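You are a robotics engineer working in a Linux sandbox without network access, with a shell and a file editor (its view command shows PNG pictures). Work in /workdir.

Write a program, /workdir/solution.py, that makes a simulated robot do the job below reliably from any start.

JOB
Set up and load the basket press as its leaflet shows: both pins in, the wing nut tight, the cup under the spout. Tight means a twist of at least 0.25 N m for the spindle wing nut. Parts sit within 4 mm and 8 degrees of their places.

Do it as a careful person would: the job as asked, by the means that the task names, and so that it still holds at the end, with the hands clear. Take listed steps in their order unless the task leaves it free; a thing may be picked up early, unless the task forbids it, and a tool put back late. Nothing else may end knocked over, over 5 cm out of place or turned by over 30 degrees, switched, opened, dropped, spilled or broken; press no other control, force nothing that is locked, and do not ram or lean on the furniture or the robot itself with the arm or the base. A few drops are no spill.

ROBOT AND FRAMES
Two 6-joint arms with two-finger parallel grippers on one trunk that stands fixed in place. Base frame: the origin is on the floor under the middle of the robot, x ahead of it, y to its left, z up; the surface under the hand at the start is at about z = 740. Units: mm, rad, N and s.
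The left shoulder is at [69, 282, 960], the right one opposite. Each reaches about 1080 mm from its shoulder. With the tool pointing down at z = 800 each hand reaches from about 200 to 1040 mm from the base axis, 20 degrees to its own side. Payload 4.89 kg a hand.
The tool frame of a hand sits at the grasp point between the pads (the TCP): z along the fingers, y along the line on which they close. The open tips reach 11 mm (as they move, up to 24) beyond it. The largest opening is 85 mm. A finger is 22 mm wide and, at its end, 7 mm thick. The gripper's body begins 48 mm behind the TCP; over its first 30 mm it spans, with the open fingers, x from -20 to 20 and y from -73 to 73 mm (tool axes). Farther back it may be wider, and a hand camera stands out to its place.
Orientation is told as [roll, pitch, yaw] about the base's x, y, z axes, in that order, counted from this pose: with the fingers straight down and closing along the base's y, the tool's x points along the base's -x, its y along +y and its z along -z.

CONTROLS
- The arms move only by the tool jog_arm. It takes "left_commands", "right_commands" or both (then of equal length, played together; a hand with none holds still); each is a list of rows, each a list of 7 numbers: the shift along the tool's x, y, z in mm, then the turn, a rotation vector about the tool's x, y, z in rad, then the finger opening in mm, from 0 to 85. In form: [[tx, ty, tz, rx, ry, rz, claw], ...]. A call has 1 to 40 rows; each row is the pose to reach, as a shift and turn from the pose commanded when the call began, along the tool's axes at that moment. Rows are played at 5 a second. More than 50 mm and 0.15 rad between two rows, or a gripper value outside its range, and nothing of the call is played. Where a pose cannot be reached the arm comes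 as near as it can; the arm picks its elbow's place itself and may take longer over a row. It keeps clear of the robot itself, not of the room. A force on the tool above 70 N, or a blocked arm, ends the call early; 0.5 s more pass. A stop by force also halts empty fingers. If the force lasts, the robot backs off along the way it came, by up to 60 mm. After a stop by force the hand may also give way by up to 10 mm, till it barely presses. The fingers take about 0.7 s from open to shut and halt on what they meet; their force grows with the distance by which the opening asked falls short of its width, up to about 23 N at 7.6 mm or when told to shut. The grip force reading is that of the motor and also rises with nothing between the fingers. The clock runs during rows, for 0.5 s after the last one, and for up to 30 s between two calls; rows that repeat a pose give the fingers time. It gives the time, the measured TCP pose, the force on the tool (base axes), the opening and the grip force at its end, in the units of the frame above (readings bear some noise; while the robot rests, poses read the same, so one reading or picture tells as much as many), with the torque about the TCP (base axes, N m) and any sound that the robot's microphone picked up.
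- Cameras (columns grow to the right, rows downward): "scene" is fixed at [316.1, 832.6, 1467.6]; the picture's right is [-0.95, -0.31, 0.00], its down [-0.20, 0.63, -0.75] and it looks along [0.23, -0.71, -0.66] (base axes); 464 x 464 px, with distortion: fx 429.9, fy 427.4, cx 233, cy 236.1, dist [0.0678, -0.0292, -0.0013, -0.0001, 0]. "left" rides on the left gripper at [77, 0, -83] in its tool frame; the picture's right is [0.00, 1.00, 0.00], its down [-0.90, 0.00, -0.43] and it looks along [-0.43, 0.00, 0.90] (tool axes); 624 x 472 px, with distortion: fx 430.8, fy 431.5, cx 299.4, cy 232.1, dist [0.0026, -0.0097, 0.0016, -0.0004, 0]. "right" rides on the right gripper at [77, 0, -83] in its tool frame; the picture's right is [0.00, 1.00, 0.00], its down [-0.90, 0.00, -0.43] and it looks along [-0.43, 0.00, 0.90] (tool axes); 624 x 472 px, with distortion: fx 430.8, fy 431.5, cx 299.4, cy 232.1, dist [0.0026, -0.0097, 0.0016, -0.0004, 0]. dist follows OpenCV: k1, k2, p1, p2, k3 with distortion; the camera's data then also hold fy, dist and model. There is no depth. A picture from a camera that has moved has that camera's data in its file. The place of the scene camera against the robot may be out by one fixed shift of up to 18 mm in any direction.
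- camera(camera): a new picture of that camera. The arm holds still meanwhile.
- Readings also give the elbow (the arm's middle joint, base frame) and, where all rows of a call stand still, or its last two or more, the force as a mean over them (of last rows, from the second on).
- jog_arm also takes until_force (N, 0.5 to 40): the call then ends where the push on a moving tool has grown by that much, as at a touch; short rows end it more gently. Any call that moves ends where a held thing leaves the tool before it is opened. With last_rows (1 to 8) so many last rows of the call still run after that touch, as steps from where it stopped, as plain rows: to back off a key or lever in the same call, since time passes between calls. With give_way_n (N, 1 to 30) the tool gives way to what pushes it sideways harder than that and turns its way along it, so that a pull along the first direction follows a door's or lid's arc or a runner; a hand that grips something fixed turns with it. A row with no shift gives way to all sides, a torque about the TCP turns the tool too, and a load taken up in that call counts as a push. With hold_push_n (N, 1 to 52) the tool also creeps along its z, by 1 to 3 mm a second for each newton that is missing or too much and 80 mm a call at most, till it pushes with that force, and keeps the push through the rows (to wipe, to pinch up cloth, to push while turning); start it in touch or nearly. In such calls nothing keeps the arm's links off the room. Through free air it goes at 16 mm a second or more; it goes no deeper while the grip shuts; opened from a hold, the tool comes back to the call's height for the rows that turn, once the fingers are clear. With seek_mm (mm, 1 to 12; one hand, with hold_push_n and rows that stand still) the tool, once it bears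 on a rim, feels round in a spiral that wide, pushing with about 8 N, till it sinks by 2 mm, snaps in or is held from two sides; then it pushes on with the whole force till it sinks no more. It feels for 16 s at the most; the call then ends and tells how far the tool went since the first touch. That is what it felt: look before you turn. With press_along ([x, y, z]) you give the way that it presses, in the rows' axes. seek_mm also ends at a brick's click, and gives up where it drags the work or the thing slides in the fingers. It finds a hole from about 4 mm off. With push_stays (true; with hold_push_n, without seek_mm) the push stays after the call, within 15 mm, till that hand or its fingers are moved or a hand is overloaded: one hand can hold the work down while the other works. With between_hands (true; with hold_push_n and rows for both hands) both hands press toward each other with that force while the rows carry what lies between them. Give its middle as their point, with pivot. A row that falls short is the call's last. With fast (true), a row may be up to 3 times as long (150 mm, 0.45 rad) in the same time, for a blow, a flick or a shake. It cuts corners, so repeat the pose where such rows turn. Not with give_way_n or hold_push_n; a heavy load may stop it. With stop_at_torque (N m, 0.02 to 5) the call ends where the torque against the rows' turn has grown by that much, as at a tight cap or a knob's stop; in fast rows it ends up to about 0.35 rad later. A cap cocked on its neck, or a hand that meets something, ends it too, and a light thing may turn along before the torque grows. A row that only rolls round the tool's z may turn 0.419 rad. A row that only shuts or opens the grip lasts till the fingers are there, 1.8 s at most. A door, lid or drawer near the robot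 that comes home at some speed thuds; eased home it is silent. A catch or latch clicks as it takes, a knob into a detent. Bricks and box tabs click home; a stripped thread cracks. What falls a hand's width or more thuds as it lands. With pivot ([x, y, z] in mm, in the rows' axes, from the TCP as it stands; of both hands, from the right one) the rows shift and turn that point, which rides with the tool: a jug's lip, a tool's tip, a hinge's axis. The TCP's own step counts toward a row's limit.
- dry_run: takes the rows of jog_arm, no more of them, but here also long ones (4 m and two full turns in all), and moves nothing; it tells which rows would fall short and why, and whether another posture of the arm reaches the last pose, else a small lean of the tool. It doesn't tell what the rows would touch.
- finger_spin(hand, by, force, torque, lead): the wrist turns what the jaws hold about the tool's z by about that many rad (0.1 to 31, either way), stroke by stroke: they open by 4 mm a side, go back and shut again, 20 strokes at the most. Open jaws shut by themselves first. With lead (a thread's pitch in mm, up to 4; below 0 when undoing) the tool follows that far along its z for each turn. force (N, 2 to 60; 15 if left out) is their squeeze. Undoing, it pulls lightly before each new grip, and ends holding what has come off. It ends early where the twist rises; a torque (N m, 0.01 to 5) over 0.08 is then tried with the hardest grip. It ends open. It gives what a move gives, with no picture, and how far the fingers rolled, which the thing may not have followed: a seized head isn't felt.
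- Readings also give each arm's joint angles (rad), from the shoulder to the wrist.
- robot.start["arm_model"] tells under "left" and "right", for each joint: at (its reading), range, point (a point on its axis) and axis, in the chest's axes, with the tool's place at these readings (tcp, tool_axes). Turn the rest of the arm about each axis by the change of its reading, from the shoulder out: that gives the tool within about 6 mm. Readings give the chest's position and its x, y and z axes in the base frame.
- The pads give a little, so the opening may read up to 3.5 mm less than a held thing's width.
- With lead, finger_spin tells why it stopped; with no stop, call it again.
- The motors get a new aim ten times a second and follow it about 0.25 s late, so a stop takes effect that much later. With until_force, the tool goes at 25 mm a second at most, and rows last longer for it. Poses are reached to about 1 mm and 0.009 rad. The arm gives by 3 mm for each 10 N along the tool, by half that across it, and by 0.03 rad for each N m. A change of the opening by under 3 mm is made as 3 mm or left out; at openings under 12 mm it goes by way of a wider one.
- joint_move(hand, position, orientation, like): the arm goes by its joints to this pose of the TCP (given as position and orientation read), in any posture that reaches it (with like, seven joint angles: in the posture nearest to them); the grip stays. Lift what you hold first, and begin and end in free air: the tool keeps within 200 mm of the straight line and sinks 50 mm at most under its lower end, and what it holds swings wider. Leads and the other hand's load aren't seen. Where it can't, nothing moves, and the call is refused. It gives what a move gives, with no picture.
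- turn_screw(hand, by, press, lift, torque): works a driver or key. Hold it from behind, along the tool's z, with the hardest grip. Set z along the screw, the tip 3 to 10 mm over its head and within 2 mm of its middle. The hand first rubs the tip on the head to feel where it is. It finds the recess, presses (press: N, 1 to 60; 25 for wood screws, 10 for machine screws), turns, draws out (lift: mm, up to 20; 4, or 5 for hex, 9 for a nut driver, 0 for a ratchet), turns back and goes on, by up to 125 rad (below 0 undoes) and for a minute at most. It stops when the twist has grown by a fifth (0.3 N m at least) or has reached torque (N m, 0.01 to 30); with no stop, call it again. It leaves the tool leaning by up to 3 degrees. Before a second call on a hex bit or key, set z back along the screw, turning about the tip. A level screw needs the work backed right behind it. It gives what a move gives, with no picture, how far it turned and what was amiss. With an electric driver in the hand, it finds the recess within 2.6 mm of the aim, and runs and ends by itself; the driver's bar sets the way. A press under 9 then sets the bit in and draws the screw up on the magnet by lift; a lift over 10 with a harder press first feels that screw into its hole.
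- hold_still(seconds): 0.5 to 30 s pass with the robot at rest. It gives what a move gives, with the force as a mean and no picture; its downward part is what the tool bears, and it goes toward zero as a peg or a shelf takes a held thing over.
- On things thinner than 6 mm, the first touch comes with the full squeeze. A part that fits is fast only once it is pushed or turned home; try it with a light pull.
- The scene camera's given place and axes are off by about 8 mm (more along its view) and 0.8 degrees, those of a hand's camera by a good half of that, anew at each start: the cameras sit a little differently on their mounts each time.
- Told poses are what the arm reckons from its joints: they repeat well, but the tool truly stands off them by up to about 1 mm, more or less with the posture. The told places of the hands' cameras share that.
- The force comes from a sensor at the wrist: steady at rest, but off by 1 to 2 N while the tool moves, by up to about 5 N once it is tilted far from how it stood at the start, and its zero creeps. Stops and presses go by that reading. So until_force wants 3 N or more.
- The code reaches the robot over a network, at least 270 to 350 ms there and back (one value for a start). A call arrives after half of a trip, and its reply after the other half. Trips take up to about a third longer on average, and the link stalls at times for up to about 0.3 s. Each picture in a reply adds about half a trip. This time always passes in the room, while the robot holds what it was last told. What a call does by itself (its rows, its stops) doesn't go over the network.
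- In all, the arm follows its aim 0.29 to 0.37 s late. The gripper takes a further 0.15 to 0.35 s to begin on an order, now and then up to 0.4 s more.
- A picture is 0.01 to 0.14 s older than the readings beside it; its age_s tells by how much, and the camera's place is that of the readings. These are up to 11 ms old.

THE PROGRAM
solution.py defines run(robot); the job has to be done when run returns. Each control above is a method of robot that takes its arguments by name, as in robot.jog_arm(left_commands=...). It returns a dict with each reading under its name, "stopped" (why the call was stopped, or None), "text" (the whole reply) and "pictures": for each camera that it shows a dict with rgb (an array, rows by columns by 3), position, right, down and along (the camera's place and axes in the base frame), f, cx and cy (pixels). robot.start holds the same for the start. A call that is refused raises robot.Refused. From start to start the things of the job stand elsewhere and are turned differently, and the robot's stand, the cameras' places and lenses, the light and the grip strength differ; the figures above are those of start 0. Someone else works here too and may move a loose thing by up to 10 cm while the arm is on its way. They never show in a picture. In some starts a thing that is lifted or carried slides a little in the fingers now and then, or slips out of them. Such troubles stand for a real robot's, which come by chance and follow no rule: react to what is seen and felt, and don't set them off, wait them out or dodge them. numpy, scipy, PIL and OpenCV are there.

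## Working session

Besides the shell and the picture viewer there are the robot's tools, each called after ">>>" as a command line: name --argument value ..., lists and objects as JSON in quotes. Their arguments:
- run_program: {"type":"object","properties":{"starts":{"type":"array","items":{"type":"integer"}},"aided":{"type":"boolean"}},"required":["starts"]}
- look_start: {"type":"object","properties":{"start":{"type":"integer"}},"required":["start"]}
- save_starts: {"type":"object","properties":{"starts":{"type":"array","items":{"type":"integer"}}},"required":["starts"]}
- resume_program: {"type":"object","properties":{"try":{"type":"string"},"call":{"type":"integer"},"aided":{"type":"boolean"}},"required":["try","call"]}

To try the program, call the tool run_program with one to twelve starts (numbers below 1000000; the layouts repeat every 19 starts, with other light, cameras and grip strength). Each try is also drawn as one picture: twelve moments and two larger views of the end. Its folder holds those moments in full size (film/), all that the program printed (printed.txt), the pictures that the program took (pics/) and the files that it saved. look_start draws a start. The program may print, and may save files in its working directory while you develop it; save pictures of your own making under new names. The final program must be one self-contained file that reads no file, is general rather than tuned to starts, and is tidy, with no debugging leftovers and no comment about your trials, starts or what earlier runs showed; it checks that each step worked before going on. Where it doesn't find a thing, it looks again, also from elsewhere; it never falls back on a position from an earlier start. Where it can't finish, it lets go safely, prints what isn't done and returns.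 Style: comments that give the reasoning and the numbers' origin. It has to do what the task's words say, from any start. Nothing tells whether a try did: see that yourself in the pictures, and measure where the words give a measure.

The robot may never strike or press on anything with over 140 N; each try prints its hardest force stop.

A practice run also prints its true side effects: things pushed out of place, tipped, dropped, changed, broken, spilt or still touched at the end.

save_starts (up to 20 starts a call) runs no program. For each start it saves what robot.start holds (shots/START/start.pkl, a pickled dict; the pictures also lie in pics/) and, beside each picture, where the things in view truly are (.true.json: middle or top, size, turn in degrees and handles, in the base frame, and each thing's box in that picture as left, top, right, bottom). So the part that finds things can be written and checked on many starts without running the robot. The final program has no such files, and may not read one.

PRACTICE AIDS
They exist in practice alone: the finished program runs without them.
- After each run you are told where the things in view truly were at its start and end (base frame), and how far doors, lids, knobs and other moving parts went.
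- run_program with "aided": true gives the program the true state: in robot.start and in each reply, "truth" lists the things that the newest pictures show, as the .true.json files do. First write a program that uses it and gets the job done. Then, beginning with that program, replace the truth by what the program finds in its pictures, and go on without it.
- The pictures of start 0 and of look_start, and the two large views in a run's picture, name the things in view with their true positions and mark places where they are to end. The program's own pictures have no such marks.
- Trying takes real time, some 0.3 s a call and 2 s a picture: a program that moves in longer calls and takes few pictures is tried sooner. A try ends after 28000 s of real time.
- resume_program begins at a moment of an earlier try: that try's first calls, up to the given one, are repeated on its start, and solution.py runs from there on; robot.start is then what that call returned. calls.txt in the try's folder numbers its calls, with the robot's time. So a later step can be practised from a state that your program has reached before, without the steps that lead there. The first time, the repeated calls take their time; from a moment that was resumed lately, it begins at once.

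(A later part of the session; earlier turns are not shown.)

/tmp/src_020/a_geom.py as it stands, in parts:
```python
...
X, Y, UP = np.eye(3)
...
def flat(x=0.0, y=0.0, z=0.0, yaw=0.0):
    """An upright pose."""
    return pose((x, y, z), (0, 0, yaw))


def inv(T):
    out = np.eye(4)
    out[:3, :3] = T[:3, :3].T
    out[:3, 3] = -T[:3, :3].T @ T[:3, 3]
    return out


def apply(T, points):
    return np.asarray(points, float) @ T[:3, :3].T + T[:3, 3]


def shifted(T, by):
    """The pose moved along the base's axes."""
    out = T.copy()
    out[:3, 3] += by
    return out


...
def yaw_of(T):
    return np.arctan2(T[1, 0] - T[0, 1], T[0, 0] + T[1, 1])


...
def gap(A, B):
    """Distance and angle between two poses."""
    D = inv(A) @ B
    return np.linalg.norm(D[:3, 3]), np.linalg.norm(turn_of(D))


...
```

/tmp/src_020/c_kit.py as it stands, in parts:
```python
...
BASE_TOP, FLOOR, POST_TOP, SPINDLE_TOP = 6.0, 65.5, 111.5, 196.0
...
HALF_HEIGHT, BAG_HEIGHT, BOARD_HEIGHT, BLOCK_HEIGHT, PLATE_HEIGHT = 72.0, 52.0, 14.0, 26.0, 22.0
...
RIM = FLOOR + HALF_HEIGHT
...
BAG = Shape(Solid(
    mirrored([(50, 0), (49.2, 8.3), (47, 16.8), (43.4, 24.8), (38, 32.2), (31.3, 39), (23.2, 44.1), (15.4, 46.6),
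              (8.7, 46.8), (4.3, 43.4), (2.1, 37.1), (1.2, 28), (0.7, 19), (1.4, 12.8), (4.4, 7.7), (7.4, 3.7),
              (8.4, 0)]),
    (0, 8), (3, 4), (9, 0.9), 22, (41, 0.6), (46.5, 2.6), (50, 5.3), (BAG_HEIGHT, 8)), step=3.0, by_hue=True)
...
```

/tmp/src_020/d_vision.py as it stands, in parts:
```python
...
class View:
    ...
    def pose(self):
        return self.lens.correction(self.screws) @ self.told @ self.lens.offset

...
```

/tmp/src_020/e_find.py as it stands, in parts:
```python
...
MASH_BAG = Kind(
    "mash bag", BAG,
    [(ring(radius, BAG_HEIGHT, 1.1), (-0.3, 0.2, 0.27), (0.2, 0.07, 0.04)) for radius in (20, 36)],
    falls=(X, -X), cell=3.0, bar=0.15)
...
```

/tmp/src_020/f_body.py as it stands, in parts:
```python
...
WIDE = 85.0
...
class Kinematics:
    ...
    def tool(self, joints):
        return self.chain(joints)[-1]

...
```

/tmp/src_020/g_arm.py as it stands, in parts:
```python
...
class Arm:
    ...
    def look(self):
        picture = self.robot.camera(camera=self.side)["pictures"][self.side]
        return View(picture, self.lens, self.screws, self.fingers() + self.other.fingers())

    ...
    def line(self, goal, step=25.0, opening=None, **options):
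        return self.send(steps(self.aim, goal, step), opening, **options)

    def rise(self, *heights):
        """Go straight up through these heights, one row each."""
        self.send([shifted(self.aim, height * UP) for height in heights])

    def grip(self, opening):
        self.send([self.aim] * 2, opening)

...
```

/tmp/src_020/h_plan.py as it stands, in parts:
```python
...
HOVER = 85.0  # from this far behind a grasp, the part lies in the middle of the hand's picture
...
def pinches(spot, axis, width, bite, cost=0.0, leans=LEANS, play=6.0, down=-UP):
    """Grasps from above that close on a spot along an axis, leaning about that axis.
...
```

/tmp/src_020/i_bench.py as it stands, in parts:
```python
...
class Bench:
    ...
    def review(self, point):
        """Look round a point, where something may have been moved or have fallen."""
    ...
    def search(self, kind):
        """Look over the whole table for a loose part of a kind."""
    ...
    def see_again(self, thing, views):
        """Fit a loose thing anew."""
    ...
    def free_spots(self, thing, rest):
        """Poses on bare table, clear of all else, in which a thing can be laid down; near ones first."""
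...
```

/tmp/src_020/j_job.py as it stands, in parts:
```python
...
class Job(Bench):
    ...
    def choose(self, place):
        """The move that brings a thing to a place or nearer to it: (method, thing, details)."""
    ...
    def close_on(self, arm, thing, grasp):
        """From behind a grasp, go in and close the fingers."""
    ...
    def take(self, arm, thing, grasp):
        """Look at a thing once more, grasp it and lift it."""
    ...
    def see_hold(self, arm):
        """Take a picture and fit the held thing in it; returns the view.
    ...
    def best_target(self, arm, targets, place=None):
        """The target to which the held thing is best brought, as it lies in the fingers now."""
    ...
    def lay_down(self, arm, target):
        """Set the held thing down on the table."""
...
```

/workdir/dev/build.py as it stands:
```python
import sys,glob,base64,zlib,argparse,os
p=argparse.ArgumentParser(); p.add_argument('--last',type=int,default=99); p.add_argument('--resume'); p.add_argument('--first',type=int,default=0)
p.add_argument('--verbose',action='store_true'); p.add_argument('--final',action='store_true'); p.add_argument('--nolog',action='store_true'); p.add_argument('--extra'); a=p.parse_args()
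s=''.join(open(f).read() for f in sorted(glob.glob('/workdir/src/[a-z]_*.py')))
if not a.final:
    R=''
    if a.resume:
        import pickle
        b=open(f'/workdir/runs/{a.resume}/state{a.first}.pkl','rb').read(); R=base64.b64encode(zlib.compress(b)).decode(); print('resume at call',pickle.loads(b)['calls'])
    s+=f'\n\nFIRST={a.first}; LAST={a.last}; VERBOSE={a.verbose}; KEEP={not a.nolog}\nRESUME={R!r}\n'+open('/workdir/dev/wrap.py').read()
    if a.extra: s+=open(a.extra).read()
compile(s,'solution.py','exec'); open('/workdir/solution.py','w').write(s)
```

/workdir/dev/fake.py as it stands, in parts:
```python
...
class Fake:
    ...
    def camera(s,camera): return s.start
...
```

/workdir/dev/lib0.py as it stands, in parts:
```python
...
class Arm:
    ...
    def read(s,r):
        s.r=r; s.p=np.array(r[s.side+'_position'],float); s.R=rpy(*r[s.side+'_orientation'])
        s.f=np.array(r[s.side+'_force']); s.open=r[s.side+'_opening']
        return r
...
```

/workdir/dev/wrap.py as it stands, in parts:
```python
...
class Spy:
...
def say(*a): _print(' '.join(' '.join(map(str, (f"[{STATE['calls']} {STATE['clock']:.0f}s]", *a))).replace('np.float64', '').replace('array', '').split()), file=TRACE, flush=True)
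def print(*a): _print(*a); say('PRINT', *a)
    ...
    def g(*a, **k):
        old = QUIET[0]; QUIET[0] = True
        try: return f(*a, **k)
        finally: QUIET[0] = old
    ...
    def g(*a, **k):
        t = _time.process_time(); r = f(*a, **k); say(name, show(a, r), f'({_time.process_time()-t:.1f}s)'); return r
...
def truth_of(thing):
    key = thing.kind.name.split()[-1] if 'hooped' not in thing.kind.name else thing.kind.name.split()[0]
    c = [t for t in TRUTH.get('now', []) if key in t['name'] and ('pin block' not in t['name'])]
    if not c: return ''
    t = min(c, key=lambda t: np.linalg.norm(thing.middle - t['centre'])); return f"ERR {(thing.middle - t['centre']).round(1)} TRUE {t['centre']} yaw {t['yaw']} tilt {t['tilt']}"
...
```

```bash
cd /workdir; cat > dev/ends.py <<'EOF'
# true end errors of the parts, from aided logs
import pickle,glob,sys,re,numpy as np
def ends(run):
    tr=open(run+'/trace.txt').read()
    m=re.findall(r'calibrate \d+ sup \S+ \[\s*(\S+)\s+(\S+)\s+\S+\s*\] \[\s*\S+\s+\S+\s+(\S+?)\s*\]',tr)
    if not m: return None
    px,py,yaw=map(float,m[-1]); px,py=round(px/5)*5,round(py/5)*5; yaw=round(yaw/90)*90
    start,log=pickle.load(open(run+'/log.pkl','rb')); last={}
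    c,s=np.cos(np.radians(yaw)),np.sin(np.radians(yaw))
    for name,k,rep in log:
        if name!='camera': continue
        for t in rep.get('truth') or []:
            d=np.array(t['centre'])-(px,py,0); d=np.array([c*d[0]+s*d[1],-s*d[0]+c*d[1],d[2]])
            for key,z in(('mash bag',832),('half-moon',865)):
                if key in t['name'] and abs(d[2]-z)<4 and np.hypot(*d[:2])<45:
                    sg=np.sign(d[0]); last[key,sg]=(sg*d[0]-26,sg*d[1],(t['yaw']-yaw+90+90)%180-90,d[2]-z,t['tilt'])
    return last
if __name__=='__main__':
    A={}
    for pat in sys.argv[1:]:
        for run in sorted(glob.glob(f'/workdir/runs/{pat}*')):
            try: e=ends(run)
            except Exception as x: continue
            if e:
                print(run[-11:],' | '.join(f"{k[0][:4]}{'+' if k[1]>0 else '-'} {v[0]:3.0f} {v[1]:3.0f} {v[2]:3.0f}deg" for k,v in sorted(e.items(),reverse=True)))
                for k,v in e.items(): A.setdefault(k,[]).append(v)
    for k,v in A.items(): print(k,np.mean(v,0).round(1),np.std(v,0).round(1))
EOF
python dev/ends.py 015 016 017 019 020
```

```text
016_start38 mash+   1   1  -3deg | mash-   0   1  -2deg | half+   0   1   2deg | half-  -1  -1   0deg
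016_start41 mash+  -2  -3  -2deg
016_start42 mash+  -2   0  -1deg | mash-   0  -1   1deg | half+  -2   1   2deg | half-   0  -1   1deg
016_start45 mash+  -2   0   0deg | mash-   1  -3  -2deg | half+  -1   1   0deg | half-   0  -1  -1deg
016_start46 mash+  -1   1  -1deg | mash-   0  -1  -1deg | half+  -1   1   1deg | half-   0  -3  -1deg
016_start48 mash+  -1   1  -2deg | mash-  -1  -2  -1deg | half+  -1   2   1deg | half-   0  -2   0deg
016_start49 mash+  -2  -1  -1deg | mash-   0  -0  -1deg | half+   1  -2  -3deg | half-   1   2   1deg
016_start53 mash+  -1  -2  -1deg | mash-  -3  -0  -2deg | half+  -1   1   0deg | half-  -1  -1   0deg
016_start54 mash+  -2  -1  -1deg | mash-   2  -1   0deg | half+  -1   2   1deg | half-  -1  -1   0deg
019_start76 mash+   1  -1   5deg | mash-   0  -0   5deg | half+  -1   2   2deg | half-   1  -1   1deg
020_start65 mash+   2  -2   2deg | mash-  -2   1   0deg | half+   0   0   1deg | half-   0   2   2deg
020_start67 mash+  -2   2   1deg | mash-   1  -1   3deg | half+   0  -2  -1deg | half-  -1  -2  -1deg
020_start69 mash+   0   1   0deg | mash-   2  -2   2deg | half+  -1  -3  -3deg | half-   0   1  -3deg
020_start70 mash+  -2  -1   0deg | mash-   0   1   1deg | half+   0   2   3deg | half-   0  -1   2deg
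020_start71 mash+  -1   3   2deg | mash-  -1  -2   1deg | half+   1  -3  -2deg | half-   0  -1  -4deg
020_start74 mash+   0   2  -1deg | mash-  -2  -1   0deg | half+   0   2   2deg | half-   0   3   3deg
020_start75 mash+   0   0   3deg | mash-  -3   3   4deg | half+  -1   1   2deg | half-   0   1   2deg
020_start77 mash+  -3   1   1deg | mash-   4  -0  -1deg | half+  -1   1   1deg | half-   1  -1   1deg
020_start78 mash+  -2   1   0deg | mash-   3  -1  -2deg | half+   0  -2  -1deg
020_start81 mash+  -1  -4  -4deg
020_start82 mash+  -1   0  -2deg | mash-  -1  -3  -2deg | half+  -1   2   2deg | half-   0  -1   2deg
('mash bag', np.float64(1.0)) [-1.  -0.1 -0.2  0.   0. ] [1.2 1.7 2.  0.  0. ]
('mash bag', np.float64(-1.0)) [ 0.  -0.6  0.2  0.   0. ] [1.8 1.5 2.1 0.  0. ]
('half-moon', np.float64(1.0)) [-0.5  0.4  0.5  0.   0. ] [0.8 1.8 1.7 0.  0. ]
('half-moon', np.float64(-1.0)) [-0.1 -0.4  0.3  0.   0. ] [0.6 1.5 1.8 0.  0. ]
```

View /workdir/start0/pics/000_scene.png

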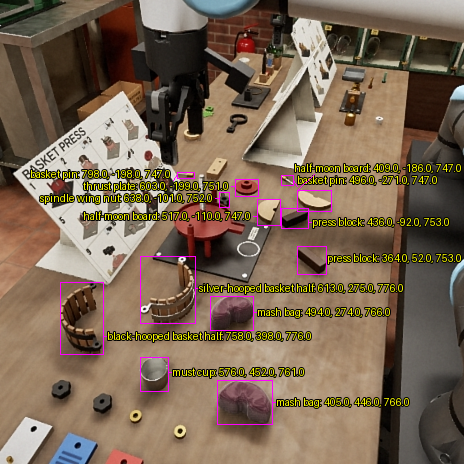

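```bash
cd /workdir; cat > dev/drops.py <<'EOF'
# per drop: grasp, true pose in the hand just before, true pose after (in the place's frame)
import glob,sys,re,numpy as np
num=lambda s:np.array(list(map(float,s.split())))
A={}
for pat in sys.argv[1:]:
  for run in sorted(glob.glob(f'/workdir/runs/{pat}*')):
    try: tr=open(run+'/trace.txt').read()
    except: continue
    m=re.findall(r'calibrate \d+ sup \S+ \[\s*(\S+)\s+(\S+)\s+\S+\s*\] \[\s*\S+\s+\S+\s+(\S+?)\s*\]',tr)
    if not m: continue
    px,py,yaw=map(float,m[-1]); px,py=round(px/5)*5,round(py/5)*5; yaw=round(yaw/90)*90
    G=H=None
    for l in tr.splitlines():
        if ' choose ' in l and ' G ' in l:
            G=num(re.search(r'G \[([^\]]*)\]',l)[1]); lean=re.search(r'lean (\d+)',l)[1]; H=None
        t=re.search(r'TRUE \[(\S+), (\S+), (\S+)\] yaw (\S+) tilt (\S+)',l)
        if t:
            x,y,z,a,tl=map(float,t.groups()); sg=np.sign(x-px); P=np.array([sg*(x-px)-26,sg*(y-py),(a-yaw+180)%180-90,tl])
            if 'see_hold' in l: H=P
            if ' measure ' in l and ('bag' in l or 'board' in l) and H is not None and abs(H[0])<8:
                s=np.sign(G[1]); key='bag' if 'bag' in l else 'board'; f=np.array([1,s,s,1])
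                M=re.search(r'measure \D+ \[([^\]]*)\] \[([^\]]*)\]',l); mt,mr=num(M[1]),num(M[2])
                mid=np.array([mt[0],mt[1]+25.3*np.radians(mr[2]),mr[2]])
                print(run[-11:],key,'back ' if 'back' in l else 'front',f'G {G[1]:5.1f} lean {lean:>2} hand',H*f,'end',(P*f)[:3],'seen',(mid*f[:3]).round(1))
                A.setdefault(key,[]).append(np.r_[H*f,(P*f)[:3],((P-H)*f)[:3],(mid-P[:3])*f[:3]]); H=None
np.set_printoptions(precision=1,suppress=True,linewidth=200)
for k,v in A.items(): print(k,'hand(4) end(3) change(3) seen-true(3)\n',np.mean(v,0),'\n',np.std(v,0))
EOF
python dev/drops.py 016 019 020 | sort -k2,2 -s
```

```text
 [ 0.2  0.1  0.1  1.4 -0.3  1.5  0.8 -0.5  1.4  0.7  0.6 -0.1 -0. ] 
 [ 0.3  0.3 -0.   0.5 -0.6  0.6  1.3 -0.9  0.3  1.3  0.7 -0.1 -0.4] 
 [0.8 0.6 0.9 0.7 1.7 1.5 1.6 1.6 1.5 1.5 0.7 0.6 0.9]
 [0.9 0.8 1.1 0.5 0.7 0.8 1.6 1.1 0.9 1.1 0.3 0.3 0.3]
016_start38 bag back  G -27.1 lean 12 hand [ 1. -0. -0.  1.] end [ 1. -1.  3.] seen [ 1.4 -0.9  2.7]
016_start38 bag front G  27.1 lean 12 hand [-1. -0.  0.  0.] end [ 0.  1. -2.] seen [-0.   0.7 -2. ]
016_start41 bag back  G -27.1 lean 12 hand [ 0.  1. -0.  0.] end [-2.  3.  3.] seen [-0.9  2.7  2.7]
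016_start42 bag back  G -27.1 lean 12 hand [ 0. -0. -0.  0.] end [-2. -0.  1.] seen [-1.5 -0.  -0.3]
016_start42 bag front G -27.1 lean 12 hand [ 0.  1. -0.  0.] end [ 0.  1. -1.] seen [ 0.5  0.7 -0.6]
016_start45 bag back  G -27.1 lean 12 hand [ 0. -0. -0.  0.] end [-3. -0. -0.] seen [-1.9  0.1 -0. ]
016_start45 bag front G -27.1 lean 12 hand [ 0.  0. -0.  0.] end [1. 3. 2.] seen [1.8 2.3 0.6]
016_start46 bag back  G -27.1 lean 12 hand [ 0. -0. -0.  0.] end [-1. -1.  1.] seen [-0.8 -0.7  1.2]
016_start46 bag front G -27.1 lean 12 hand [0. 1. 1. 1.] end [0. 1. 1.] seen [0.1 0.7 0.6]
016_start48 bag back  G -27.1 lean 12 hand [ 0. -0. -1.  4.] end [-1. -1.  2.] seen [-0.7 -0.3  2.3]
016_start48 bag front G -27.1 lean 12 hand [-1.  0. -0.  1.] end [-1.  2.  1.] seen [-0.4  1.4  0.8]
016_start49 bag back  G -27.1 lean 12 hand [ 0.  1. -0.  0.] end [-2.  1.  3.] seen [-1.5  0.3  2.9]
016_start49 bag front G -27.1 lean 12 hand [-1.  0. -0.  1.] end [0. 0. 1.] seen [0.4 0.2 0.6]
016_start53 bag back  G -27.1 lean 12 hand [ 1. -1. -0.  1.] end [-1.  2.  1.] seen [-0.6  1.8  0.2]
016_start53 bag front G -27.1 lean 12 hand [-1.  1. -0.  0.] end [-3.  0.  1.] seen [-1.8 -0.1  0.9]
016_start54 bag back  G -27.1 lean 12 hand [ 0. -0. -0.  0.] end [-3. -0.  2.] seen [-1.6 -0.1  0.4]
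016_start54 bag front G -27.1 lean 12 hand [ 0.  0. -0.  1.] end [ 2.  1. -0.] seen [ 2.2  0.8 -0.1]
019_start76 bag back  G  27.1 lean 12 hand [1. 1. 0. 0.] end [ 1. -1.  4.] seen [ 1.6 -1.   2.6]
019_start76 bag front G  27.1 lean 12 hand [0. 1. 3. 0.] end [ 0. -0.  5.] seen [0.2 0.1 4.2]
020_start65 bag back  G  27.1 lean 12 hand [1. 0. 0. 0.] end [ 2. -2.  3.] seen [ 1.8 -1.6  2. ]
020_start65 bag front G -27.1 lean 12 hand [ 0. -1. -2.  0.] end [-2. -1. -0.] seen [ 0.9 -0.7 -0.5]
020_start67 bag back  G  27.1 lean 12 hand [1. 1. 0. 0.] end [-2.  2.  1.] seen [-0.7  1.  -1.1]
020_start67 bag front G  27.1 lean 12 hand [ 1. -0. -1.  0.] end [ 1. -1.  3.] seen [ 1.4 -1.   2.7]
020_start69 bag back  G -27.1 lean 12 hand [ 1. -0. -0.  1.] end [ 0. -1. -0.] seen [ 0.4 -0.2  0.2]
020_start69 bag front G  27.1 lean 12 hand [ 0. -0.  0.  1.] end [ 2. -2.  2.] seen [ 2.  -1.2  1.7]
020_start70 bag back  G  27.1 lean 12 hand [ 0. -1.  0.  0.] end [-2. -1.  0.] seen [-1.4 -0.8  0.4]
020_start70 bag front G -27.1 lean 12 hand [ 2.  0. -1.  0.] end [ 0. -1. -1.] seen [ 0.7 -0.2 -0.7]
020_start71 bag back  G  27.1 lean 12 hand [1. 1. 0. 1.] end [-1.  3.  2.] seen [-0.3  2.5  1.9]
020_start71 bag front G -27.1 lean 12 hand [ 0.  0. -2.  0.] end [-1.  2. -1.] seen [ 0.2  1.1 -1.5]
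020_start74 bag back  G  27.1 lean 12 hand [0. 0. 0. 1.] end [ 0.  2. -1.] seen [ 0.6  2.  -0.9]
020_start74 bag front G -27.1 lean 12 hand [0. 1. 1. 1.] end [-2.  1. -0.] seen [-1.5  1.   0.4]
020_start75 bag back  G  27.1 lean 12 hand [ 0.  0. -1.  1.] end [0. 0. 3.] seen [ 0.5 -0.1  2. ]
020_start75 bag front G  27.1 lean 12 hand [ 0. -0.  2.  0.] end [-3.  3.  4.] seen [0.2 1.5 3.8]
020_start77 bag back  G  27.1 lean 12 hand [0. 1. 0. 0.] end [-3.  1.  1.] seen [-1.5  0.4 -0.4]
020_start77 bag front G  27.1 lean 12 hand [ 2.  1. -1.  1.] end [ 4. -0. -1.] seen [ 4.2 -0.1 -0.8]
020_start78 bag back  G -27.1 lean 12 hand [ 2. -1. -1.  1.] end [-2. -1. -0.] seen [-1.2 -0.   0.8]
020_start78 bag front G -27.1 lean 12 hand [1. 1. 1. 0.] end [3. 1. 2.] seen [3.6 1.2 1.6]
020_start81 bag back  G -28.6 lean 24 hand [ 1. -0.  1.  1.] end [-1.  4.  4.] seen [ 0.2  1.8 -0.7]
020_start82 bag back  G  27.1 lean 12 hand [1. 1. 0. 0.] end [-2.  0.  0.] seen [-1.4 -0.5 -0.1]
020_start82 bag front G -27.1 lean 12 hand [ 1.  1. -0.  0.] end [-1.  3.  2.] seen [-0.7  2.7  2.4]
016_start38 board back  G  27.6 lean 12 hand [-1.  0.  0.  2.] end [0. 1. 2.] seen [0.6 1.5 1.7]
016_start38 board front G -27.6 lean 12 hand [-1.  0. -0.  1.] end [-1.  1. -0.] seen [-0.4  1.1 -0. ]
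016_start42 board back  G  27.6 lean 12 hand [0. 0. 0. 1.] end [-2.  1.  2.] seen [-1.4  0.9  1.6]
016_start42 board front G -27.6 lean 12 hand [-1.  1. -0.  2.] end [ 0.  1. -1.] seen [ 1.2  0.8 -0.9]
016_start45 board back  G  27.6 lean 12 hand [ 0. -1.  0.  1.] end [-1.  1.  0.] seen [-0.6  1.4 -0.3]
016_start45 board front G -27.6 lean 12 hand [ 1.  0. -0.  2.] end [0. 1. 1.] seen [0.5 0.6 0.9]
016_start46 board back  G  27.6 lean 12 hand [0. 1. 1. 2.] end [-1.  1.  1.] seen [-0.6  1.2  0.9]
016_start46 board front G -27.6 lean 12 hand [-1.  1. -0.  1.] end [0. 3. 1.] seen [0.7 2.4 1.1]
016_start48 board back  G  27.6 lean 12 hand [0. 0. 0. 2.] end [-1.  2.  1.] seen [-0.6  2.   1.1]
016_start48 board front G -27.6 lean 12 hand [-1.  0. -0.  1.] end [ 0.  2. -0.] seen [0.6 1.5 0.2]
016_start49 board back  G -27.6 lean 12 hand [-1. -0. -0.  1.] end [0. 2. 3.] seen [0.8 2.2 3.2]
016_start49 board front G  27.6 lean 12 hand [-1.  1.  1.  1.] end [1. 2. 1.] seen [1.4 1.7 1.1]
016_start53 board back  G  27.6 lean 12 hand [0. 0. 1. 2.] end [-1.  1.  0.] seen [-0.2  1.  -0.2]
016_start53 board front G -27.6 lean 12 hand [ 0. -1. -0.  1.] end [-1.  1. -0.] seen [-0.5  1.1  0.2]
016_start54 board back  G  27.6 lean 12 hand [-1.  0.  0.  1.] end [-1.  2.  1.] seen [-0.4  1.8  1. ]
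016_start54 board front G -27.6 lean 12 hand [-1.  0.  1.  1.] end [-1.  1. -0.] seen [-0.   0.9 -0.4]
019_start76 board back  G  27.6 lean 12 hand [1. 0. 1. 2.] end [-1.  2.  2.] seen [-0.6  1.6  2. ]
019_start76 board front G -27.6 lean 12 hand [ 2.  0. -2.  2.] end [ 1.  1. -1.] seen [ 1.6  0.7 -1. ]
020_start65 board back  G  27.6 lean 12 hand [1. 0. 0. 2.] end [0. 0. 1.] seen [0.2 0.4 0.8]
020_start65 board front G  27.6 lean 12 hand [ 0. -0.  1.  1.] end [0. 2. 2.] seen [0.  1.9 2.1]
020_start67 board back  G -27.6 lean 12 hand [ 1.  1. -0.  1.] end [0. 2. 1.] seen [0.3 1.5 0.8]
020_start67 board front G -27.6 lean 12 hand [0. 0. 1. 1.] end [-1.  2.  1.] seen [-0.1  1.9  0.5]
020_start69 board back  G -27.6 lean 12 hand [ 1. -0. -0.  1.] end [-1.  3.  3.] seen [-0.   2.4  2.7]
020_start69 board front G  27.6 lean 12 hand [ 0. -1. -2.  2.] end [ 0.  1. -3.] seen [ 1.   0.8 -2.8]
020_start70 board back  G  27.6 lean 12 hand [1. 0. 0. 1.] end [0. 2. 3.] seen [0.7 1.9 2.4]
020_start70 board front G -27.6 lean 12 hand [ 0. -1. -2.  1.] end [ 0.  1. -2.] seen [ 0.2  0.7 -1.9]
020_start71 board back  G -27.6 lean 12 hand [ 0. -1. -1.  2.] end [1. 3. 2.] seen [1.7 2.6 2. ]
020_start71 board front G -27.6 lean 12 hand [0. 2. 2. 1.] end [0. 1. 4.] seen [0.3 1.3 4.2]
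020_start74 board back  G  27.6 lean 12 hand [1. 0. 1. 1.] end [0. 2. 2.] seen [0.4 2.3 2. ]
020_start74 board front G  27.6 lean 12 hand [1. 2. 3. 2.] end [0. 3. 3.] seen [0.2 2.7 2.6]
020_start75 board back  G  27.6 lean 12 hand [1. 1. 1. 1.] end [-1.  1.  2.] seen [0.  1.3 2.5]
020_start75 board front G -27.6 lean 12 hand [ 0. -1. -2.  2.] end [ 0. -1. -2.] seen [ 0.3 -0.5 -2.4]
020_start77 board back  G  27.6 lean 12 hand [1. 0. 0. 1.] end [-1.  1.  1.] seen [-0.6  1.2  1. ]
020_start77 board front G -27.6 lean 12 hand [ 1. -1. -1.  2.] end [ 1.  1. -1.] seen [ 1.7  0.7 -0.8]
020_start78 board back  G -27.6 lean 12 hand [0. 1. 1. 3.] end [0. 2. 1.] seen [0.2 1.8 0.9]
020_start82 board back  G  27.6 lean 12 hand [1. 0. 1. 1.] end [-1.  2.  2.] seen [-0.4  1.3  1.7]
020_start82 board front G -27.6 lean 12 hand [ 2.  0. -1.  1.] end [ 0.  1. -2.] seen [ 0.3  0.6 -1.6]
bag hand(4) end(3) change(3) seen-true(3)
board hand(4) end(3) change(3) seen-true(3)
```

```bash
cd /workdir; cat dev/x_drop.py; ls dev; grep -n "resume" -r dev/*.py | head; head -5 runs/020_start65/calls.txt; python - <<'EOF'
import pickle
for k in (0,4,5,6,7): print(k,pickle.load(open(f'/workdir/runs/020_start65/state{k}.pkl','rb'))['calls'])
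EOF
```

```text
_real_fill = Job.fill
RNG = []
def x_fill(job, place):
    k = job.places.index(place); w = job.world; L, R = job.arms
    if not RNG: RNG.append(np.random.default_rng(int(abs(L.lens.offset[0, 3]) * 1e5)))
    rng = RNG[0]; loaded = w.press.pose[1, 3] > 80
    if k == 0:
        try:
            job.park(L); R.travel(flat(760, -150, 1050) @ TOOL_DOWN, WIDE)
            e, f = R.kinematics.chain(R.joints)[:2]
            for T in (L.aimed((e + 3 * f) / 4, 480, -1.3, 1.0), L.aimed((e + 3 * f) / 4, 520, -1.0, 0.7)):
                try: L.travel(T, WIDE); L.look(); say('ARMPIC')
                except Trouble as t: say('no armpic', t)
            job.park(L)
            for rows in ([[0, 0, 10, 0, 0, 0, 85]], [[-200, 0, 0, 0, 0, 0, 85], [-600, 0, 0, 0, 0, 0, 85]], [[0, 0, 0, 1.3, 0, 0, 85]], [[0, 0, 0, -1.3, 0, 0, 85]]):
                r = R.robot.r.dry_run(right_commands=rows); STATE['calls'] += 1; LOG.append(('camera0', {}, {})); say('DRY', r)
        except Trouble as t: say('x', t)
        # drag test
        try:
            b = min((t for t in w.things if t.kind is HALF_MOON), key=lambda t: -t.middle[0])
            top = apply(b.pose, (24, 0, 14))
            opts = [(a.room(shifted(T, 3 * UP), 0) + a.room(shifted(T, (-30, 0, 3)), 0), a, T) for a in job.arms for h in (-0.6, -0.3, 0, 0.3, 0.6) for f in (0, np.pi)
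                    for T in [flat(*top, h) @ TOOL_DOWN @ pose(turn=(0, -0.85, 0)) @ pose((-11, 0, -24.7)) @ flat(yaw=f)] if (T[0, 2] > 0)] or \
                   [(a.room(shifted(T, 3 * UP), 0) + a.room(shifted(T, (-30, 0, 3)), 0), a, T) for a in job.arms for h in (-0.6, -0.3, 0, 0.3, 0.6) for f in (0, np.pi)
                    for T in [flat(*top, h) @ TOOL_DOWN @ pose(turn=(0, 0.85, 0)) @ pose((11, 0, -24.7)) @ flat(yaw=f)]]
            c, a, T = max(opts, key=lambda o: o[0]); say('DRAG', c, a.side, b.middle, brief(T), T[:3, 2])
            job.park(a.other); a.travel(shifted(T, 50 * UP), 0); a.look(); say(truth_of(b))
            say(a.line(shifted(T, -5 * UP), step=4, until_force=4), a.tool[:3, 3] - T[:3, 3], a.force)
            a.send(steps(a.aim, shifted(a.aim, (-30, 0, 0)), 5), hold_push_n=6, press_along=a.downward()); say(a.tool[:3, 3] - T[:3, 3], a.force)
            a.rise(5, 15, 30, 50); a.look(); say('DRAGGED', truth_of(b)); job.review(b.middle)
        except Trouble as t: say('x', t)
    if loaded and k < 2: return _real_fill(job, place)
    if k in (3, 7): return
    try:
        loose = [t for t in w.things if t.kind is place.kind and not t.place and not hasattr(t, 'dropped')]
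        c, arm, g, thing = min(((g.cost + taking_cost(a, t, g), a, g, t) for t in loose for a in job.arms for g in GRASPS[place.kind][:36]), key=lambda o: o[0])
        job.take(arm, thing, g)
        spots = job.free_spots(thing)
        for _ in range(60):
            p = w.press.pose[:3, 3] + np.r_[rng.uniform(-150, 60), rng.uniform(-130, 130), 0] if rng.random() < 0.3 else spots[rng.integers(len(spots))][:3, 3]
            P = pose(p + rng.uniform(130, 260) * UP, level(rng.uniform(0, 7)) * rng.uniform(0.5, 2.2)) @ flat(yaw=rng.uniform(0, 7)) @ pose(-thing.shape.middle)
            T = P @ inv(arm.hold)
            if arm.room(T, WIDE, [thing]) > 20 and slant_of(T) < 1.5 and abs(T[2, 1]) < 0.6 and w.clearance(moved(P, thing.balls()), [thing]) > 20: break
        arm.travel(T); arm.held = None; arm.grip(WIDE); arm.send([arm.aim] * 5)
        w.things.remove(thing); w.unseen = 82
        pickle.dump(dump_state(job), open(f'drop{k}.pkl', 'wb'))
        views = job.look_at(np.array([*p[:2], w.table]), 400, 3); w.unseen = 0
        thing.pose = pose(p); key = thing.kind.name.split()[-1] if 'hooped' not in thing.kind.name else thing.kind.name.split()[0]
        c = [t for l in LOG[-8:] for t in l[2].get('truth') or [] if key in t['name'] and 'pin block' not in t['name']]
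        t = min(c, key=lambda t: np.linalg.norm(p - t['centre'])) if c else None
        say('DROP', k, thing.kind.name, p, t and (t['centre'], t['yaw'], t['tilt']))
        if t: thing.pose = pose(np.array(t['centre']) - thing.shape.middle); thing.dropped = True; thing.margin = 15; w.things.append(thing)
    except (Trouble, ValueError) as t:
        say('x', t)
        for a in job.arms:
            if a.held: a.held = None; a.grip(WIDE)
Job.fill = x_fill
L.py
b1.py
b2.py
b3.py
build.py
c1.py
c2.py
c3.py
c4.py
c5.py
cal0.pkl
cal1.pkl
calls.py
drops.py
e1.py
e2.py
e3.py
ed.py
ends.py
f1.py
f2.py
fake.py
grip.py
lib0.py
log.pkl
log0.pkl
log1.pkl
map.py
meas.py
meas2.py
meas3.py
montage.py
shapes_try.py
slips.py
surv
survey.py
t1.py
t10.py
t11.py
t12.py
t2.py
t3.py
t4.py
t5.py
t6.py
t7.py
t8.py
t9.py
tk.py
tr.py
vis0.py
wrap.py
x_drop.py
x_nut.py
x_nut2.py
dev/build.py:2:p=argparse.ArgumentParser(); p.add_argument('--last',type=int,default=99); p.add_argument('--resume'); p.add_argument('--first',type=int,default=0)
dev/build.py:7:    if a.resume:
dev/build.py:9:        b=open(f'/workdir/runs/{a.resume}/state{a.first}.pkl','rb').read(); R=base64.b64encode(zlib.compress(b)).decode(); print('resume at call',pickle.loads(b)['calls'])
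1 4.1 s jog_arm
2 7.2 s jog_arm
3 7.6 s camera
4 11.5 s jog_arm
5 11.9 s camera
0 48
4 147
5 166
6 185
7 204
```

```bash
cd /workdir; cat > dev/x_bag.py <<'EOF'

def x_fill(job, place):
    w = job.world; QUIET[0] = True
    thing = [t for t in w.things if t.kind is MASH_BAG and not t.place][0]
    method, thing, (arm, g, T, _) = job.choose(place)
    job.take(arm, thing, g)
    spot = job.best_target(arm, job.free_spots(thing, thing.kind.rest)); job.lay_down(arm, spot)
    side = np.sign(g.tool[1, 3]); R = {}
    sets = dict(A=(26, 12, 9, 7), B=(26, 12, 9, 39), C=(26, 12, 9, 3), D=(20, 12, 9, 39), E=(20, 0, 9, 7), F=(20, 0, 3, 39), G=(20, 0, 3, 7))
    for rep in range(9):
        for name, (y, lean, bite, rel) in sets.items():
            try:
                gs = pinches((24.5, side * y, BAG_HEIGHT - 12), X, 46, bite, leans=np.radians([lean, -lean]), play=8)
                h = min(gs, key=lambda a: gap(a.tool, g.tool)[1]); 
                arm.line(thing.pose @ h.tool @ flat(z=-HOVER), opening=WIDE); job.see_again(thing, [arm.look()])
                job.close_on(arm, thing, h); arm.rise(3, 8, 16, 28, 45, 60)
                drop = RIM + 1.5 - FLOOR - (BAG_HEIGHT - 12 - bite)
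                arm.line(shifted(spot, drop * UP) @ inv(arm.hold), step=5); job.see_hold(arm)
                P0 = thing.pose.copy(); t0 = truth_of(thing); arm.held = None
                arm.grip(46 + rel); arm.line(spot @ h.tool @ flat(z=-HOVER), opening=WIDE)
                thing.pose = spot; job.see_again(thing, [arm.look()])
                a, b = (apply(inv(spot) @ P, BAG.middle) for P in (P0, thing.pose))
                d = np.array([b[0] - a[0], side * (b[1] - a[1]), side * np.degrees(yaw_of(inv(P0) @ thing.pose))])
                say('DROP', name, d, t0[-50:], truth_of(thing)[-50:]); R.setdefault(name, []).append(d)
            except Trouble as t:
                say('x', t); arm.held = None; arm.grip(WIDE); job.review(thing.middle)
                thing = min([t for t in w.things if t.kind is MASH_BAG], key=lambda t: gap(t.pose, spot)[0])
    for name, v in R.items(): print(name, sets[name], np.mean(v, 0), np.std(v, 0))
    raise ZeroDivisionError
Job.fill = x_fill
EOF
python dev/build.py --resume 020_start65 --first 4 --extra dev/x_bag.py --nolog
```

```text
resume at call 147
```

>>> resume_program --try "020_start65" --call 147 --aided true

```text
start 65: the program ran to its end; ended at 2092 s after 812 calls; force stops 2, the hardest at 75 N; side effects: none; picture: runs/021_start65/film.png
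truly, at the start (base frame, mm): black-hooped basket half middle [718.0, 295.0, 776.0], turned -92.0 degrees; silver-hooped basket half middle [567.0, 341.0, 776.0], turned -95.0 degrees; basket pin middle [712.0, -60.0, 747.0], turned 119.0 degrees; mash bag middle [430.0, 347.0, 766.0], turned -137.0 degrees; half-moon board middle [431.0, 238.0, 747.0], turned -9.0 degrees; press block middle [454.0, 41.0, 753.0], turned -10.0 degrees; basket pin middle [759.0, -292.0, 747.0], turned 91.0 degrees; mash bag middle [392.0, 509.0, 766.0], turned -4.0 degrees; half-moon board middle [322.0, -73.0, 747.0], turned 86.0 degrees; press block middle [824.0, -301.0, 753.0], turned 169.0 degrees; thrust plate middle [380.0, 65.0, 751.0], turned -89.0 degrees; must cup middle [643.0, 480.0, 761.0], turned -109.0 degrees; spindle wing nut middle [597.0, -148.0, 752.0], turned 109.0 degrees; pin block middle [715.0, -205.0, 751.0], turned -90.0 degrees; siphon leaflet middle [571.0, -510.0, 873.0], turned 90.0 degrees
truly, at the end (base frame, mm): black-hooped basket half middle [661.0, 110.0, 842.0], turned -90.0 degrees; silver-hooped basket half middle [609.0, 111.0, 842.0], turned 90.0 degrees; basket pin middle [635.0, 188.0, 860.0], turned -33.0 degrees; mash bag middle [480.0, -90.0, 766.0], turned -88.0 degrees; half-moon board middle [431.0, 238.0, 747.0], turned -9.0 degrees; press block middle [454.0, 41.0, 753.0], turned -10.0 degrees; basket pin middle [635.0, 33.0, 860.0], turned -127.0 degrees; mash bag middle [392.0, 509.0, 766.0], turned -4.0 degrees; half-moon board middle [322.0, -73.0, 747.0], turned 86.0 degrees; press block middle [824.0, -301.0, 753.0], turned 169.0 degrees; thrust plate middle [380.0, 65.0, 751.0], turned -89.0 degrees; must cup middle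 [643.0, 480.0, 761.0], turned -109.0 degrees; spindle wing nut middle [597.0, -148.0, 752.0], turned 109.0 degrees; pin block middle [715.0, -205.0, 751.0], turned -90.0 degrees; siphon leaflet middle [571.0, -510.0, 873.0], turned 90.0 degrees; thrust collar middle [495.0, 575.0, 744.0], turned -90.0 degrees
C (26, 12, 9, 3) [-1.86  5.55 -1.15] [0.92 1.31 2.01]
D (20, 12, 9, 39) [-0.84  3.88 -1.27] [1.22 2.02 1.17]
E (20, 0, 9, 7) [-0.69  6.99  0.5 ] [1.99 2.35 1.33]
G (20, 0, 3, 7) [-1.18  7.1  -0.67] [1.26 1.57 2.13]
A (26, 12, 9, 7) [-0.59  7.12 -0.97] [1.41 1.51 0.82]
B (26, 12, 9, 39) [-1.65  5.79 -1.31] [1.1  1.29 1.28]
F (20, 0, 3, 39) [-1.44  7.85 -1.11] [2.1  1.32 2.29]
Traceback (most recent call last):
  File "solution.py", line 2338, in run
    try: _run(robot)
         ~~~~^^^^^^^
  File "solution.py", line 2218, in run
    job.fill(place)
    ~~~~~~~~^^^^^^^
  File "solution.py", line 2331, in fill
    return _fill(job, place, *a)
  File "solution.py", line 2372, in x_fill
    raise ZeroDivisionError
ZeroDivisionError
```

```bash
cd /workdir; grep -v "\] fit\|\] find" runs/021_start65/trace.txt | cut -c1-200 | grep "DROP\|^.*\] x\|force on\|70 N\|PRINT" | grep -v "changed by as" | head -32
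```

```text
[172 483s] x the mash bag is not where it had been
[191 542s] x the fingers met something on the way to the mash bag
[211 596s] DROP C [-2.6 7.47 -1.78] -0.5] TRUE [485.0, -102.0, 810.0] yaw -89.0 tilt 0 0. ] TRUE [482.0, -91.0, 766.0] yaw -89.0 tilt 0
[222 614s] DROP D [-0.79 8.26 -3. ] -0.4] TRUE [485.0, -101.0, 810.0] yaw -89.0 tilt 0 0. ] TRUE [484.0, -93.0, 766.0] yaw -93.0 tilt 0
[233 632s] DROP E [-3.73 9.63 -0.19] -0.5] TRUE [485.0, -102.0, 810.0] yaw -89.0 tilt 0 0. ] TRUE [482.0, -92.0, 766.0] yaw -90.0 tilt 0
[244 651s] x the mash bag is not where it had been
[263 699s] DROP G [-2.75 8.25 1.21] 0.3] TRUE [485.0, -102.0, 805.0] yaw -89.0 tilt 1 0. ] TRUE [483.0, -94.0, 766.0] yaw -88.0 tilt 0
[274 717s] DROP A [ 0.81 6.5 -0.14] 0.3] TRUE [485.0, -103.0, 811.0] yaw -89.0 tilt 0 0. ] TRUE [486.0, -96.0, 766.0] yaw -91.0 tilt 0
[285 735s] DROP B [-1.64 5.95 -1.05] -0.4] TRUE [485.0, -103.0, 812.0] yaw -90.0 tilt 0 2 0. ] TRUE [484.0, -97.0, 766.0] yaw -91.0 tilt 0
[296 753s] DROP C [-2.07 5.2 -0.18] 0.7] TRUE [485.0, -102.0, 811.0] yaw -90.0 tilt 0 0. ] TRUE [483.0, -95.0, 766.0] yaw -91.0 tilt 0
[307 771s] DROP D [-0.38 2.62 -0.86] 0.5] TRUE [485.0, -103.0, 811.0] yaw -90.0 tilt 0 0. ] TRUE [485.0, -100.0, 766.0] yaw -91.0 tilt 0
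[318 790s] DROP E [ 1.49 6.56 -0.96] -0.1] TRUE [485.0, -102.0, 811.0] yaw -90.0 tilt 0 0. ] TRUE [486.0, -95.0, 766.0] yaw -91.0 tilt 0
[329 808s] DROP F [-1.22 9.71 -4.27] 0.1] TRUE [485.0, -101.0, 805.0] yaw -90.0 tilt 0 0. ] TRUE [484.0, -89.0, 766.0] yaw -89.0 tilt 0
[340 827s] DROP G [-1.32 7.27 -1.36] -0. ] TRUE [485.0, -102.0, 805.0] yaw -89.0 tilt 0 0. ] TRUE [484.0, -95.0, 766.0] yaw -91.0 tilt 0
[351 846s] DROP A [ 0.06 10.03 -0.95] 0.2] TRUE [484.0, -103.0, 811.0] yaw -90.0 tilt 0 0. ] TRUE [485.0, -91.0, 766.0] yaw -91.0 tilt 0
[362 864s] DROP B [ 0.41 5.14 -1.13] 0.4] TRUE [485.0, -102.0, 811.0] yaw -90.0 tilt 0 0. ] TRUE [486.0, -97.0, 766.0] yaw -92.0 tilt 0
[373 882s] x the mash bag is not where it had been
[392 937s] x the fingers met something on the way to the mash bag
[412 991s] DROP E [-2.77 6.86 3.44] -0.6] TRUE [492.0, -101.0, 810.0] yaw -90.0 tilt 0 0. ] TRUE [488.0, -93.0, 766.0] yaw -85.0 tilt 0
[423 1009s] DROP F [-2.77 8.14 1.33] -0.3] TRUE [491.0, -100.0, 804.0] yaw -90.0 tilt 0 0. ] TRUE [488.0, -91.0, 766.0] yaw -87.0 tilt 0
[434 1027s] DROP G [-2.7 8.28 0.88] 0.4] TRUE [491.0, -100.0, 804.0] yaw -90.0 tilt 0 0. ] TRUE [488.0, -92.0, 766.0] yaw -88.0 tilt 0
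[445 1045s] x the mash bag is not where it had been
[461 1095s] x the mash bag is not where it had been
[477 1142s] x the mash bag is not between the pads
[479 1149s] jog_arm left 20 {} [449. 70.5 966.3] F [-3.5 1.3 -2.8] T [-0.08 -0.32 0.16] op 84.3 0.0 stopped in row 2 (left hand): the force on the tool passed its limit a
[497 1198s] DROP D [-3.33 5.6 -2.21] 1 0.4] TRUE [488.0, -98.0, 806.0] yaw -89.0 tilt 0 0. ] TRUE [484.0, -91.0, 766.0] yaw -91.0 tilt 0
[508 1217s] DROP E [-0.52 8.21 -0.6 ] -0.2] TRUE [488.0, -98.0, 807.0] yaw -89.0 tilt 0 0. ] TRUE [487.0, -90.0, 766.0] yaw -89.0 tilt 0
[519 1236s] x the mash bag is not where it had been
[538 1283s] DROP G [ 0.39 3.5 -0.62] 0.6] TRUE [488.0, -100.0, 802.0] yaw -90.0 tilt 0 1 0. ] TRUE [488.0, -97.0, 766.0] yaw -90.0 tilt 0
[549 1301s] DROP A [-0.16 7.57 -1.95] -0.2] TRUE [488.0, -100.0, 809.0] yaw -90.0 tilt 0 0. ] TRUE [487.0, -91.0, 766.0] yaw -90.0 tilt 0
[560 1320s] DROP B [-1.24 4.22 -1.45] -0.2] TRUE [488.0, -100.0, 809.0] yaw -90.0 tilt 0 . 0.] TRUE [486.0, -95.0, 766.0] yaw -91.0 tilt 0
[571 1338s] DROP C [-0.16 3.35 -0.27] 0.5] TRUE [487.0, -100.0, 808.0] yaw -90.0 tilt 0 0. ] TRUE [487.0, -96.0, 766.0] yaw -90.0 tilt 0
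```

```bash
cd /workdir; grep -v "\] fit\|\] find" runs/021_start65/trace.txt | cut -c1-260 | grep -B7 -A3 "passed its limit"; sed -n '326,335p' runs/021_start65/calls.txt; sed -n '472,482p' runs/021_start65/calls.txt
```

```text
[470 1124s] see_again [ 597.16 -147.47 751.44] ERR [ 0.2 0.5 -0.6] TRUE [597.0, -148.0, 752.0] yaw 109.0 tilt 0 (0.1s)
[470 1124s] see_again [ 715.05 -204.61 750.82] ERR [-108.9 96.4 -2.2] TRUE [824.0, -301.0, 753.0] yaw 169.0 tilt 0 (0.1s)
[470 1124s] see_again [454.94 41.36 752.75] ERR [ 0.9 0.4 -0.3] TRUE [454.0, 41.0, 753.0] yaw -10.0 tilt 0 (0.1s)
[470 1124s] see_again [486.17 -80.34 766.04] ERR [0.2 0.7 0. ] TRUE [486.0, -81.0, 766.0] yaw -84.0 tilt 0 (0.1s)
[470 1124s] review [485.97 -79.99 766.04] (0.9s)
[472 1131s] see_again [485.43 -80.64 766.04] ERR [-0.6 0.4 0. ] TRUE [486.0, -81.0, 766.0] yaw -84.0 tilt 0 (0.0s)
[477 1142s] x the mash bag is not between the pads
[479 1149s] jog_arm left 20 {} [449. 70.5 966.3] F [-3.5 1.3 -2.8] T [-0.08 -0.32 0.16] op 84.3 0.0 stopped in row 2 (left hand): the force on the tool passed its limit a
[486 1173s] see_again [322.58 -72.04 747.04] ERR [0.6 1. 0. ] TRUE [322.0, -73.0, 747.0] yaw 86.0 tilt 0 (0.1s)
[486 1173s] see_again [380.22 65.26 751.04] ERR [0.2 0.3 0. ] TRUE [380.0, 65.0, 751.0] yaw -89.0 tilt 0 (0.1s)
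[486 1173s] see_again [ 597.2 -147.26 751.44] ERR [ 0.2 0.7 -0.6] TRUE [597.0, -148.0, 752.0] yaw 109.0 tilt 0 (0.1s)
--
[885 1920s] see_again [322.61 -71.95 747.04] ERR [0.6 1. 0. ] TRUE [322.0, -73.0, 747.0] yaw 86.0 tilt 0 (0.1s)
[885 1920s] see_again [380.42 65.51 751.04] ERR [0.4 0.5 0. ] TRUE [380.0, 65.0, 751.0] yaw -89.0 tilt 0 (0.1s)
[885 1920s] see_again [ 597.29 -147.15 751.44] ERR [ 0.3 0.8 -0.6] TRUE [597.0, -148.0, 752.0] yaw 109.0 tilt 0 (0.1s)
[885 1920s] see_again [ 714.8 -204.44 750.76] ERR [-109.2 96.6 -2.2] TRUE [824.0, -301.0, 753.0] yaw 169.0 tilt 0 (0.1s)
[885 1920s] see_again [454.93 41.62 752.74] ERR [ 0.9 0.6 -0.3] TRUE [454.0, 41.0, 753.0] yaw -10.0 tilt 0 (0.1s)
[891 1938s] examine mash bag [484.7 -71.8 766.04] missing 0 last [459.32 -69.35 740.04] [ 0. -0. -6.67] ERR [0.5 0.7 0. ] TRUE [484.0, -73.0, 766.0] yaw -97.0 tilt 0 (1.7s)
[891 1938s] review [489.8 -99.8 808.26] (4.9s)
[892 1947s] jog_arm left 28 {} [486.1 -4.7 886.1] F [-1. 1.1 -1.9] T [-0.21 -0.16 0.1 ] op 84.8 0.2 stopped in row 28 (left hand): the force on the tool passed its limit
[893 1947s] x the mash bag is not where it had been
[901 1970s] see_again [322.66 -71.97 747.04] ERR [0.7 1. 0. ] TRUE [322.0, -73.0, 747.0] yaw 86.0 tilt 0 (0.1s)
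[901 1970s] see_again [380.39 65.27 751.04] ERR [0.4 0.3 0. ] TRUE [380.0, 65.0, 751.0] yaw -89.0 tilt 0 (0.1s)
326 804.7 s camera
327 807.1 s jog_arm
328 808.5 s jog_arm
329 808.8 s camera
330 810.3 s jog_arm
331 810.6 s camera
332 812.5 s jog_arm
333 815.7 s jog_arm
334 818.4 s jog_arm
335 820.7 s jog_arm
472 1131.7 s camera
473 1133.7 s jog_arm
474 1135.0 s jog_arm
475 1137.2 s jog_arm
476 1139.8 s jog_arm
477 1141.7 s jog_arm
478 1147.8 s jog_arm
479 1149.2 s jog_arm
480 1154.3 s jog_arm
481 1161.0 s jog_arm
482 1161.5 s camera
```

```bash
cd /workdir; cp solution.py /tmp/sol_021.py; cat > solution.py <<'EOF'
def run(robot):
    s=robot.start
    for k in ('left_position','left_orientation','left_joint angles','left_elbow','left_force','right_position'): print(k,s[k])
    robot.camera(camera='scene'); robot.camera(camera='left')
    raise ZeroDivisionError
EOF
```

```text
(no output)
```

>>> resume_program --try "021_start65" --call 478

```text
start 65: the program crashed; ended at 1138 s after 2 calls; force stops 0; side effects: none; picture: runs/022_start65/film.png
truly, at the start (base frame, mm): black-hooped basket half middle [718.0, 295.0, 776.0], turned -92.0 degrees; silver-hooped basket half middle [567.0, 341.0, 776.0], turned -95.0 degrees; basket pin middle [712.0, -60.0, 747.0], turned 119.0 degrees; mash bag middle [430.0, 347.0, 766.0], turned -137.0 degrees; half-moon board middle [431.0, 238.0, 747.0], turned -9.0 degrees; press block middle [454.0, 41.0, 753.0], turned -10.0 degrees; basket pin middle [759.0, -292.0, 747.0], turned 91.0 degrees; mash bag middle [392.0, 509.0, 766.0], turned -4.0 degrees; half-moon board middle [322.0, -73.0, 747.0], turned 86.0 degrees; press block middle [824.0, -301.0, 753.0], turned 169.0 degrees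; thrust plate middle [380.0, 65.0, 751.0], turned -89.0 degrees; must cup middle [643.0, 480.0, 761.0], turned -109.0 degrees; spindle wing nut middle [597.0, -148.0, 752.0], turned 109.0 degrees; pin block middle [715.0, -205.0, 751.0], turned -90.0 degrees; siphon leaflet middle [571.0, -510.0, 873.0], turned 90.0 degrees
truly, at the end (base frame, mm): black-hooped basket half middle [661.0, 110.0, 842.0], turned -90.0 degrees; silver-hooped basket half middle [609.0, 111.0, 842.0], turned 90.0 degrees; mash bag middle [478.0, -77.0, 766.0], turned -95.0 degrees; half-moon board middle [431.0, 238.0, 747.0], turned -9.0 degrees; press block middle [454.0, 41.0, 753.0], turned -10.0 degrees; basket pin middle [635.0, 33.0, 860.0], turned -127.0 degrees; mash bag middle [392.0, 509.0, 766.0], turned -4.0 degrees; half-moon board middle [322.0, -73.0, 747.0], turned 86.0 degrees; press block middle [824.0, -301.0, 753.0], turned 169.0 degrees; thrust plate middle [380.0, 65.0, 751.0], turned -89.0 degrees; must cup middle [643.0, 480.0, 761.0], turned -109.0 degrees; spindle wing nut middle [597.0, -148.0, 752.0], turned 109.0 degrees; press leaflet middle [870.0, 76.0, 873.0], turned -90.0 degrees; pin block middle [715.0, -205.0, 751.0], turned -90.0 degrees
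left_position [454.2, 95.4, 935.9]
left_orientation [-0.021, 0.077, 1.328]
left_joint angles [0.387, 0.113, 0.0, 2.018, 2.162, 1.499, 1.719]
left_elbow [101.9, 394.9, 1382.1]
left_force [-20.0, 13.6, -19.5]
right_position [555.4, 58.4, 1037.9]
Traceback (most recent call last):
  File "solution.py", line 5, in run
    raise ZeroDivisionError
ZeroDivisionError
```

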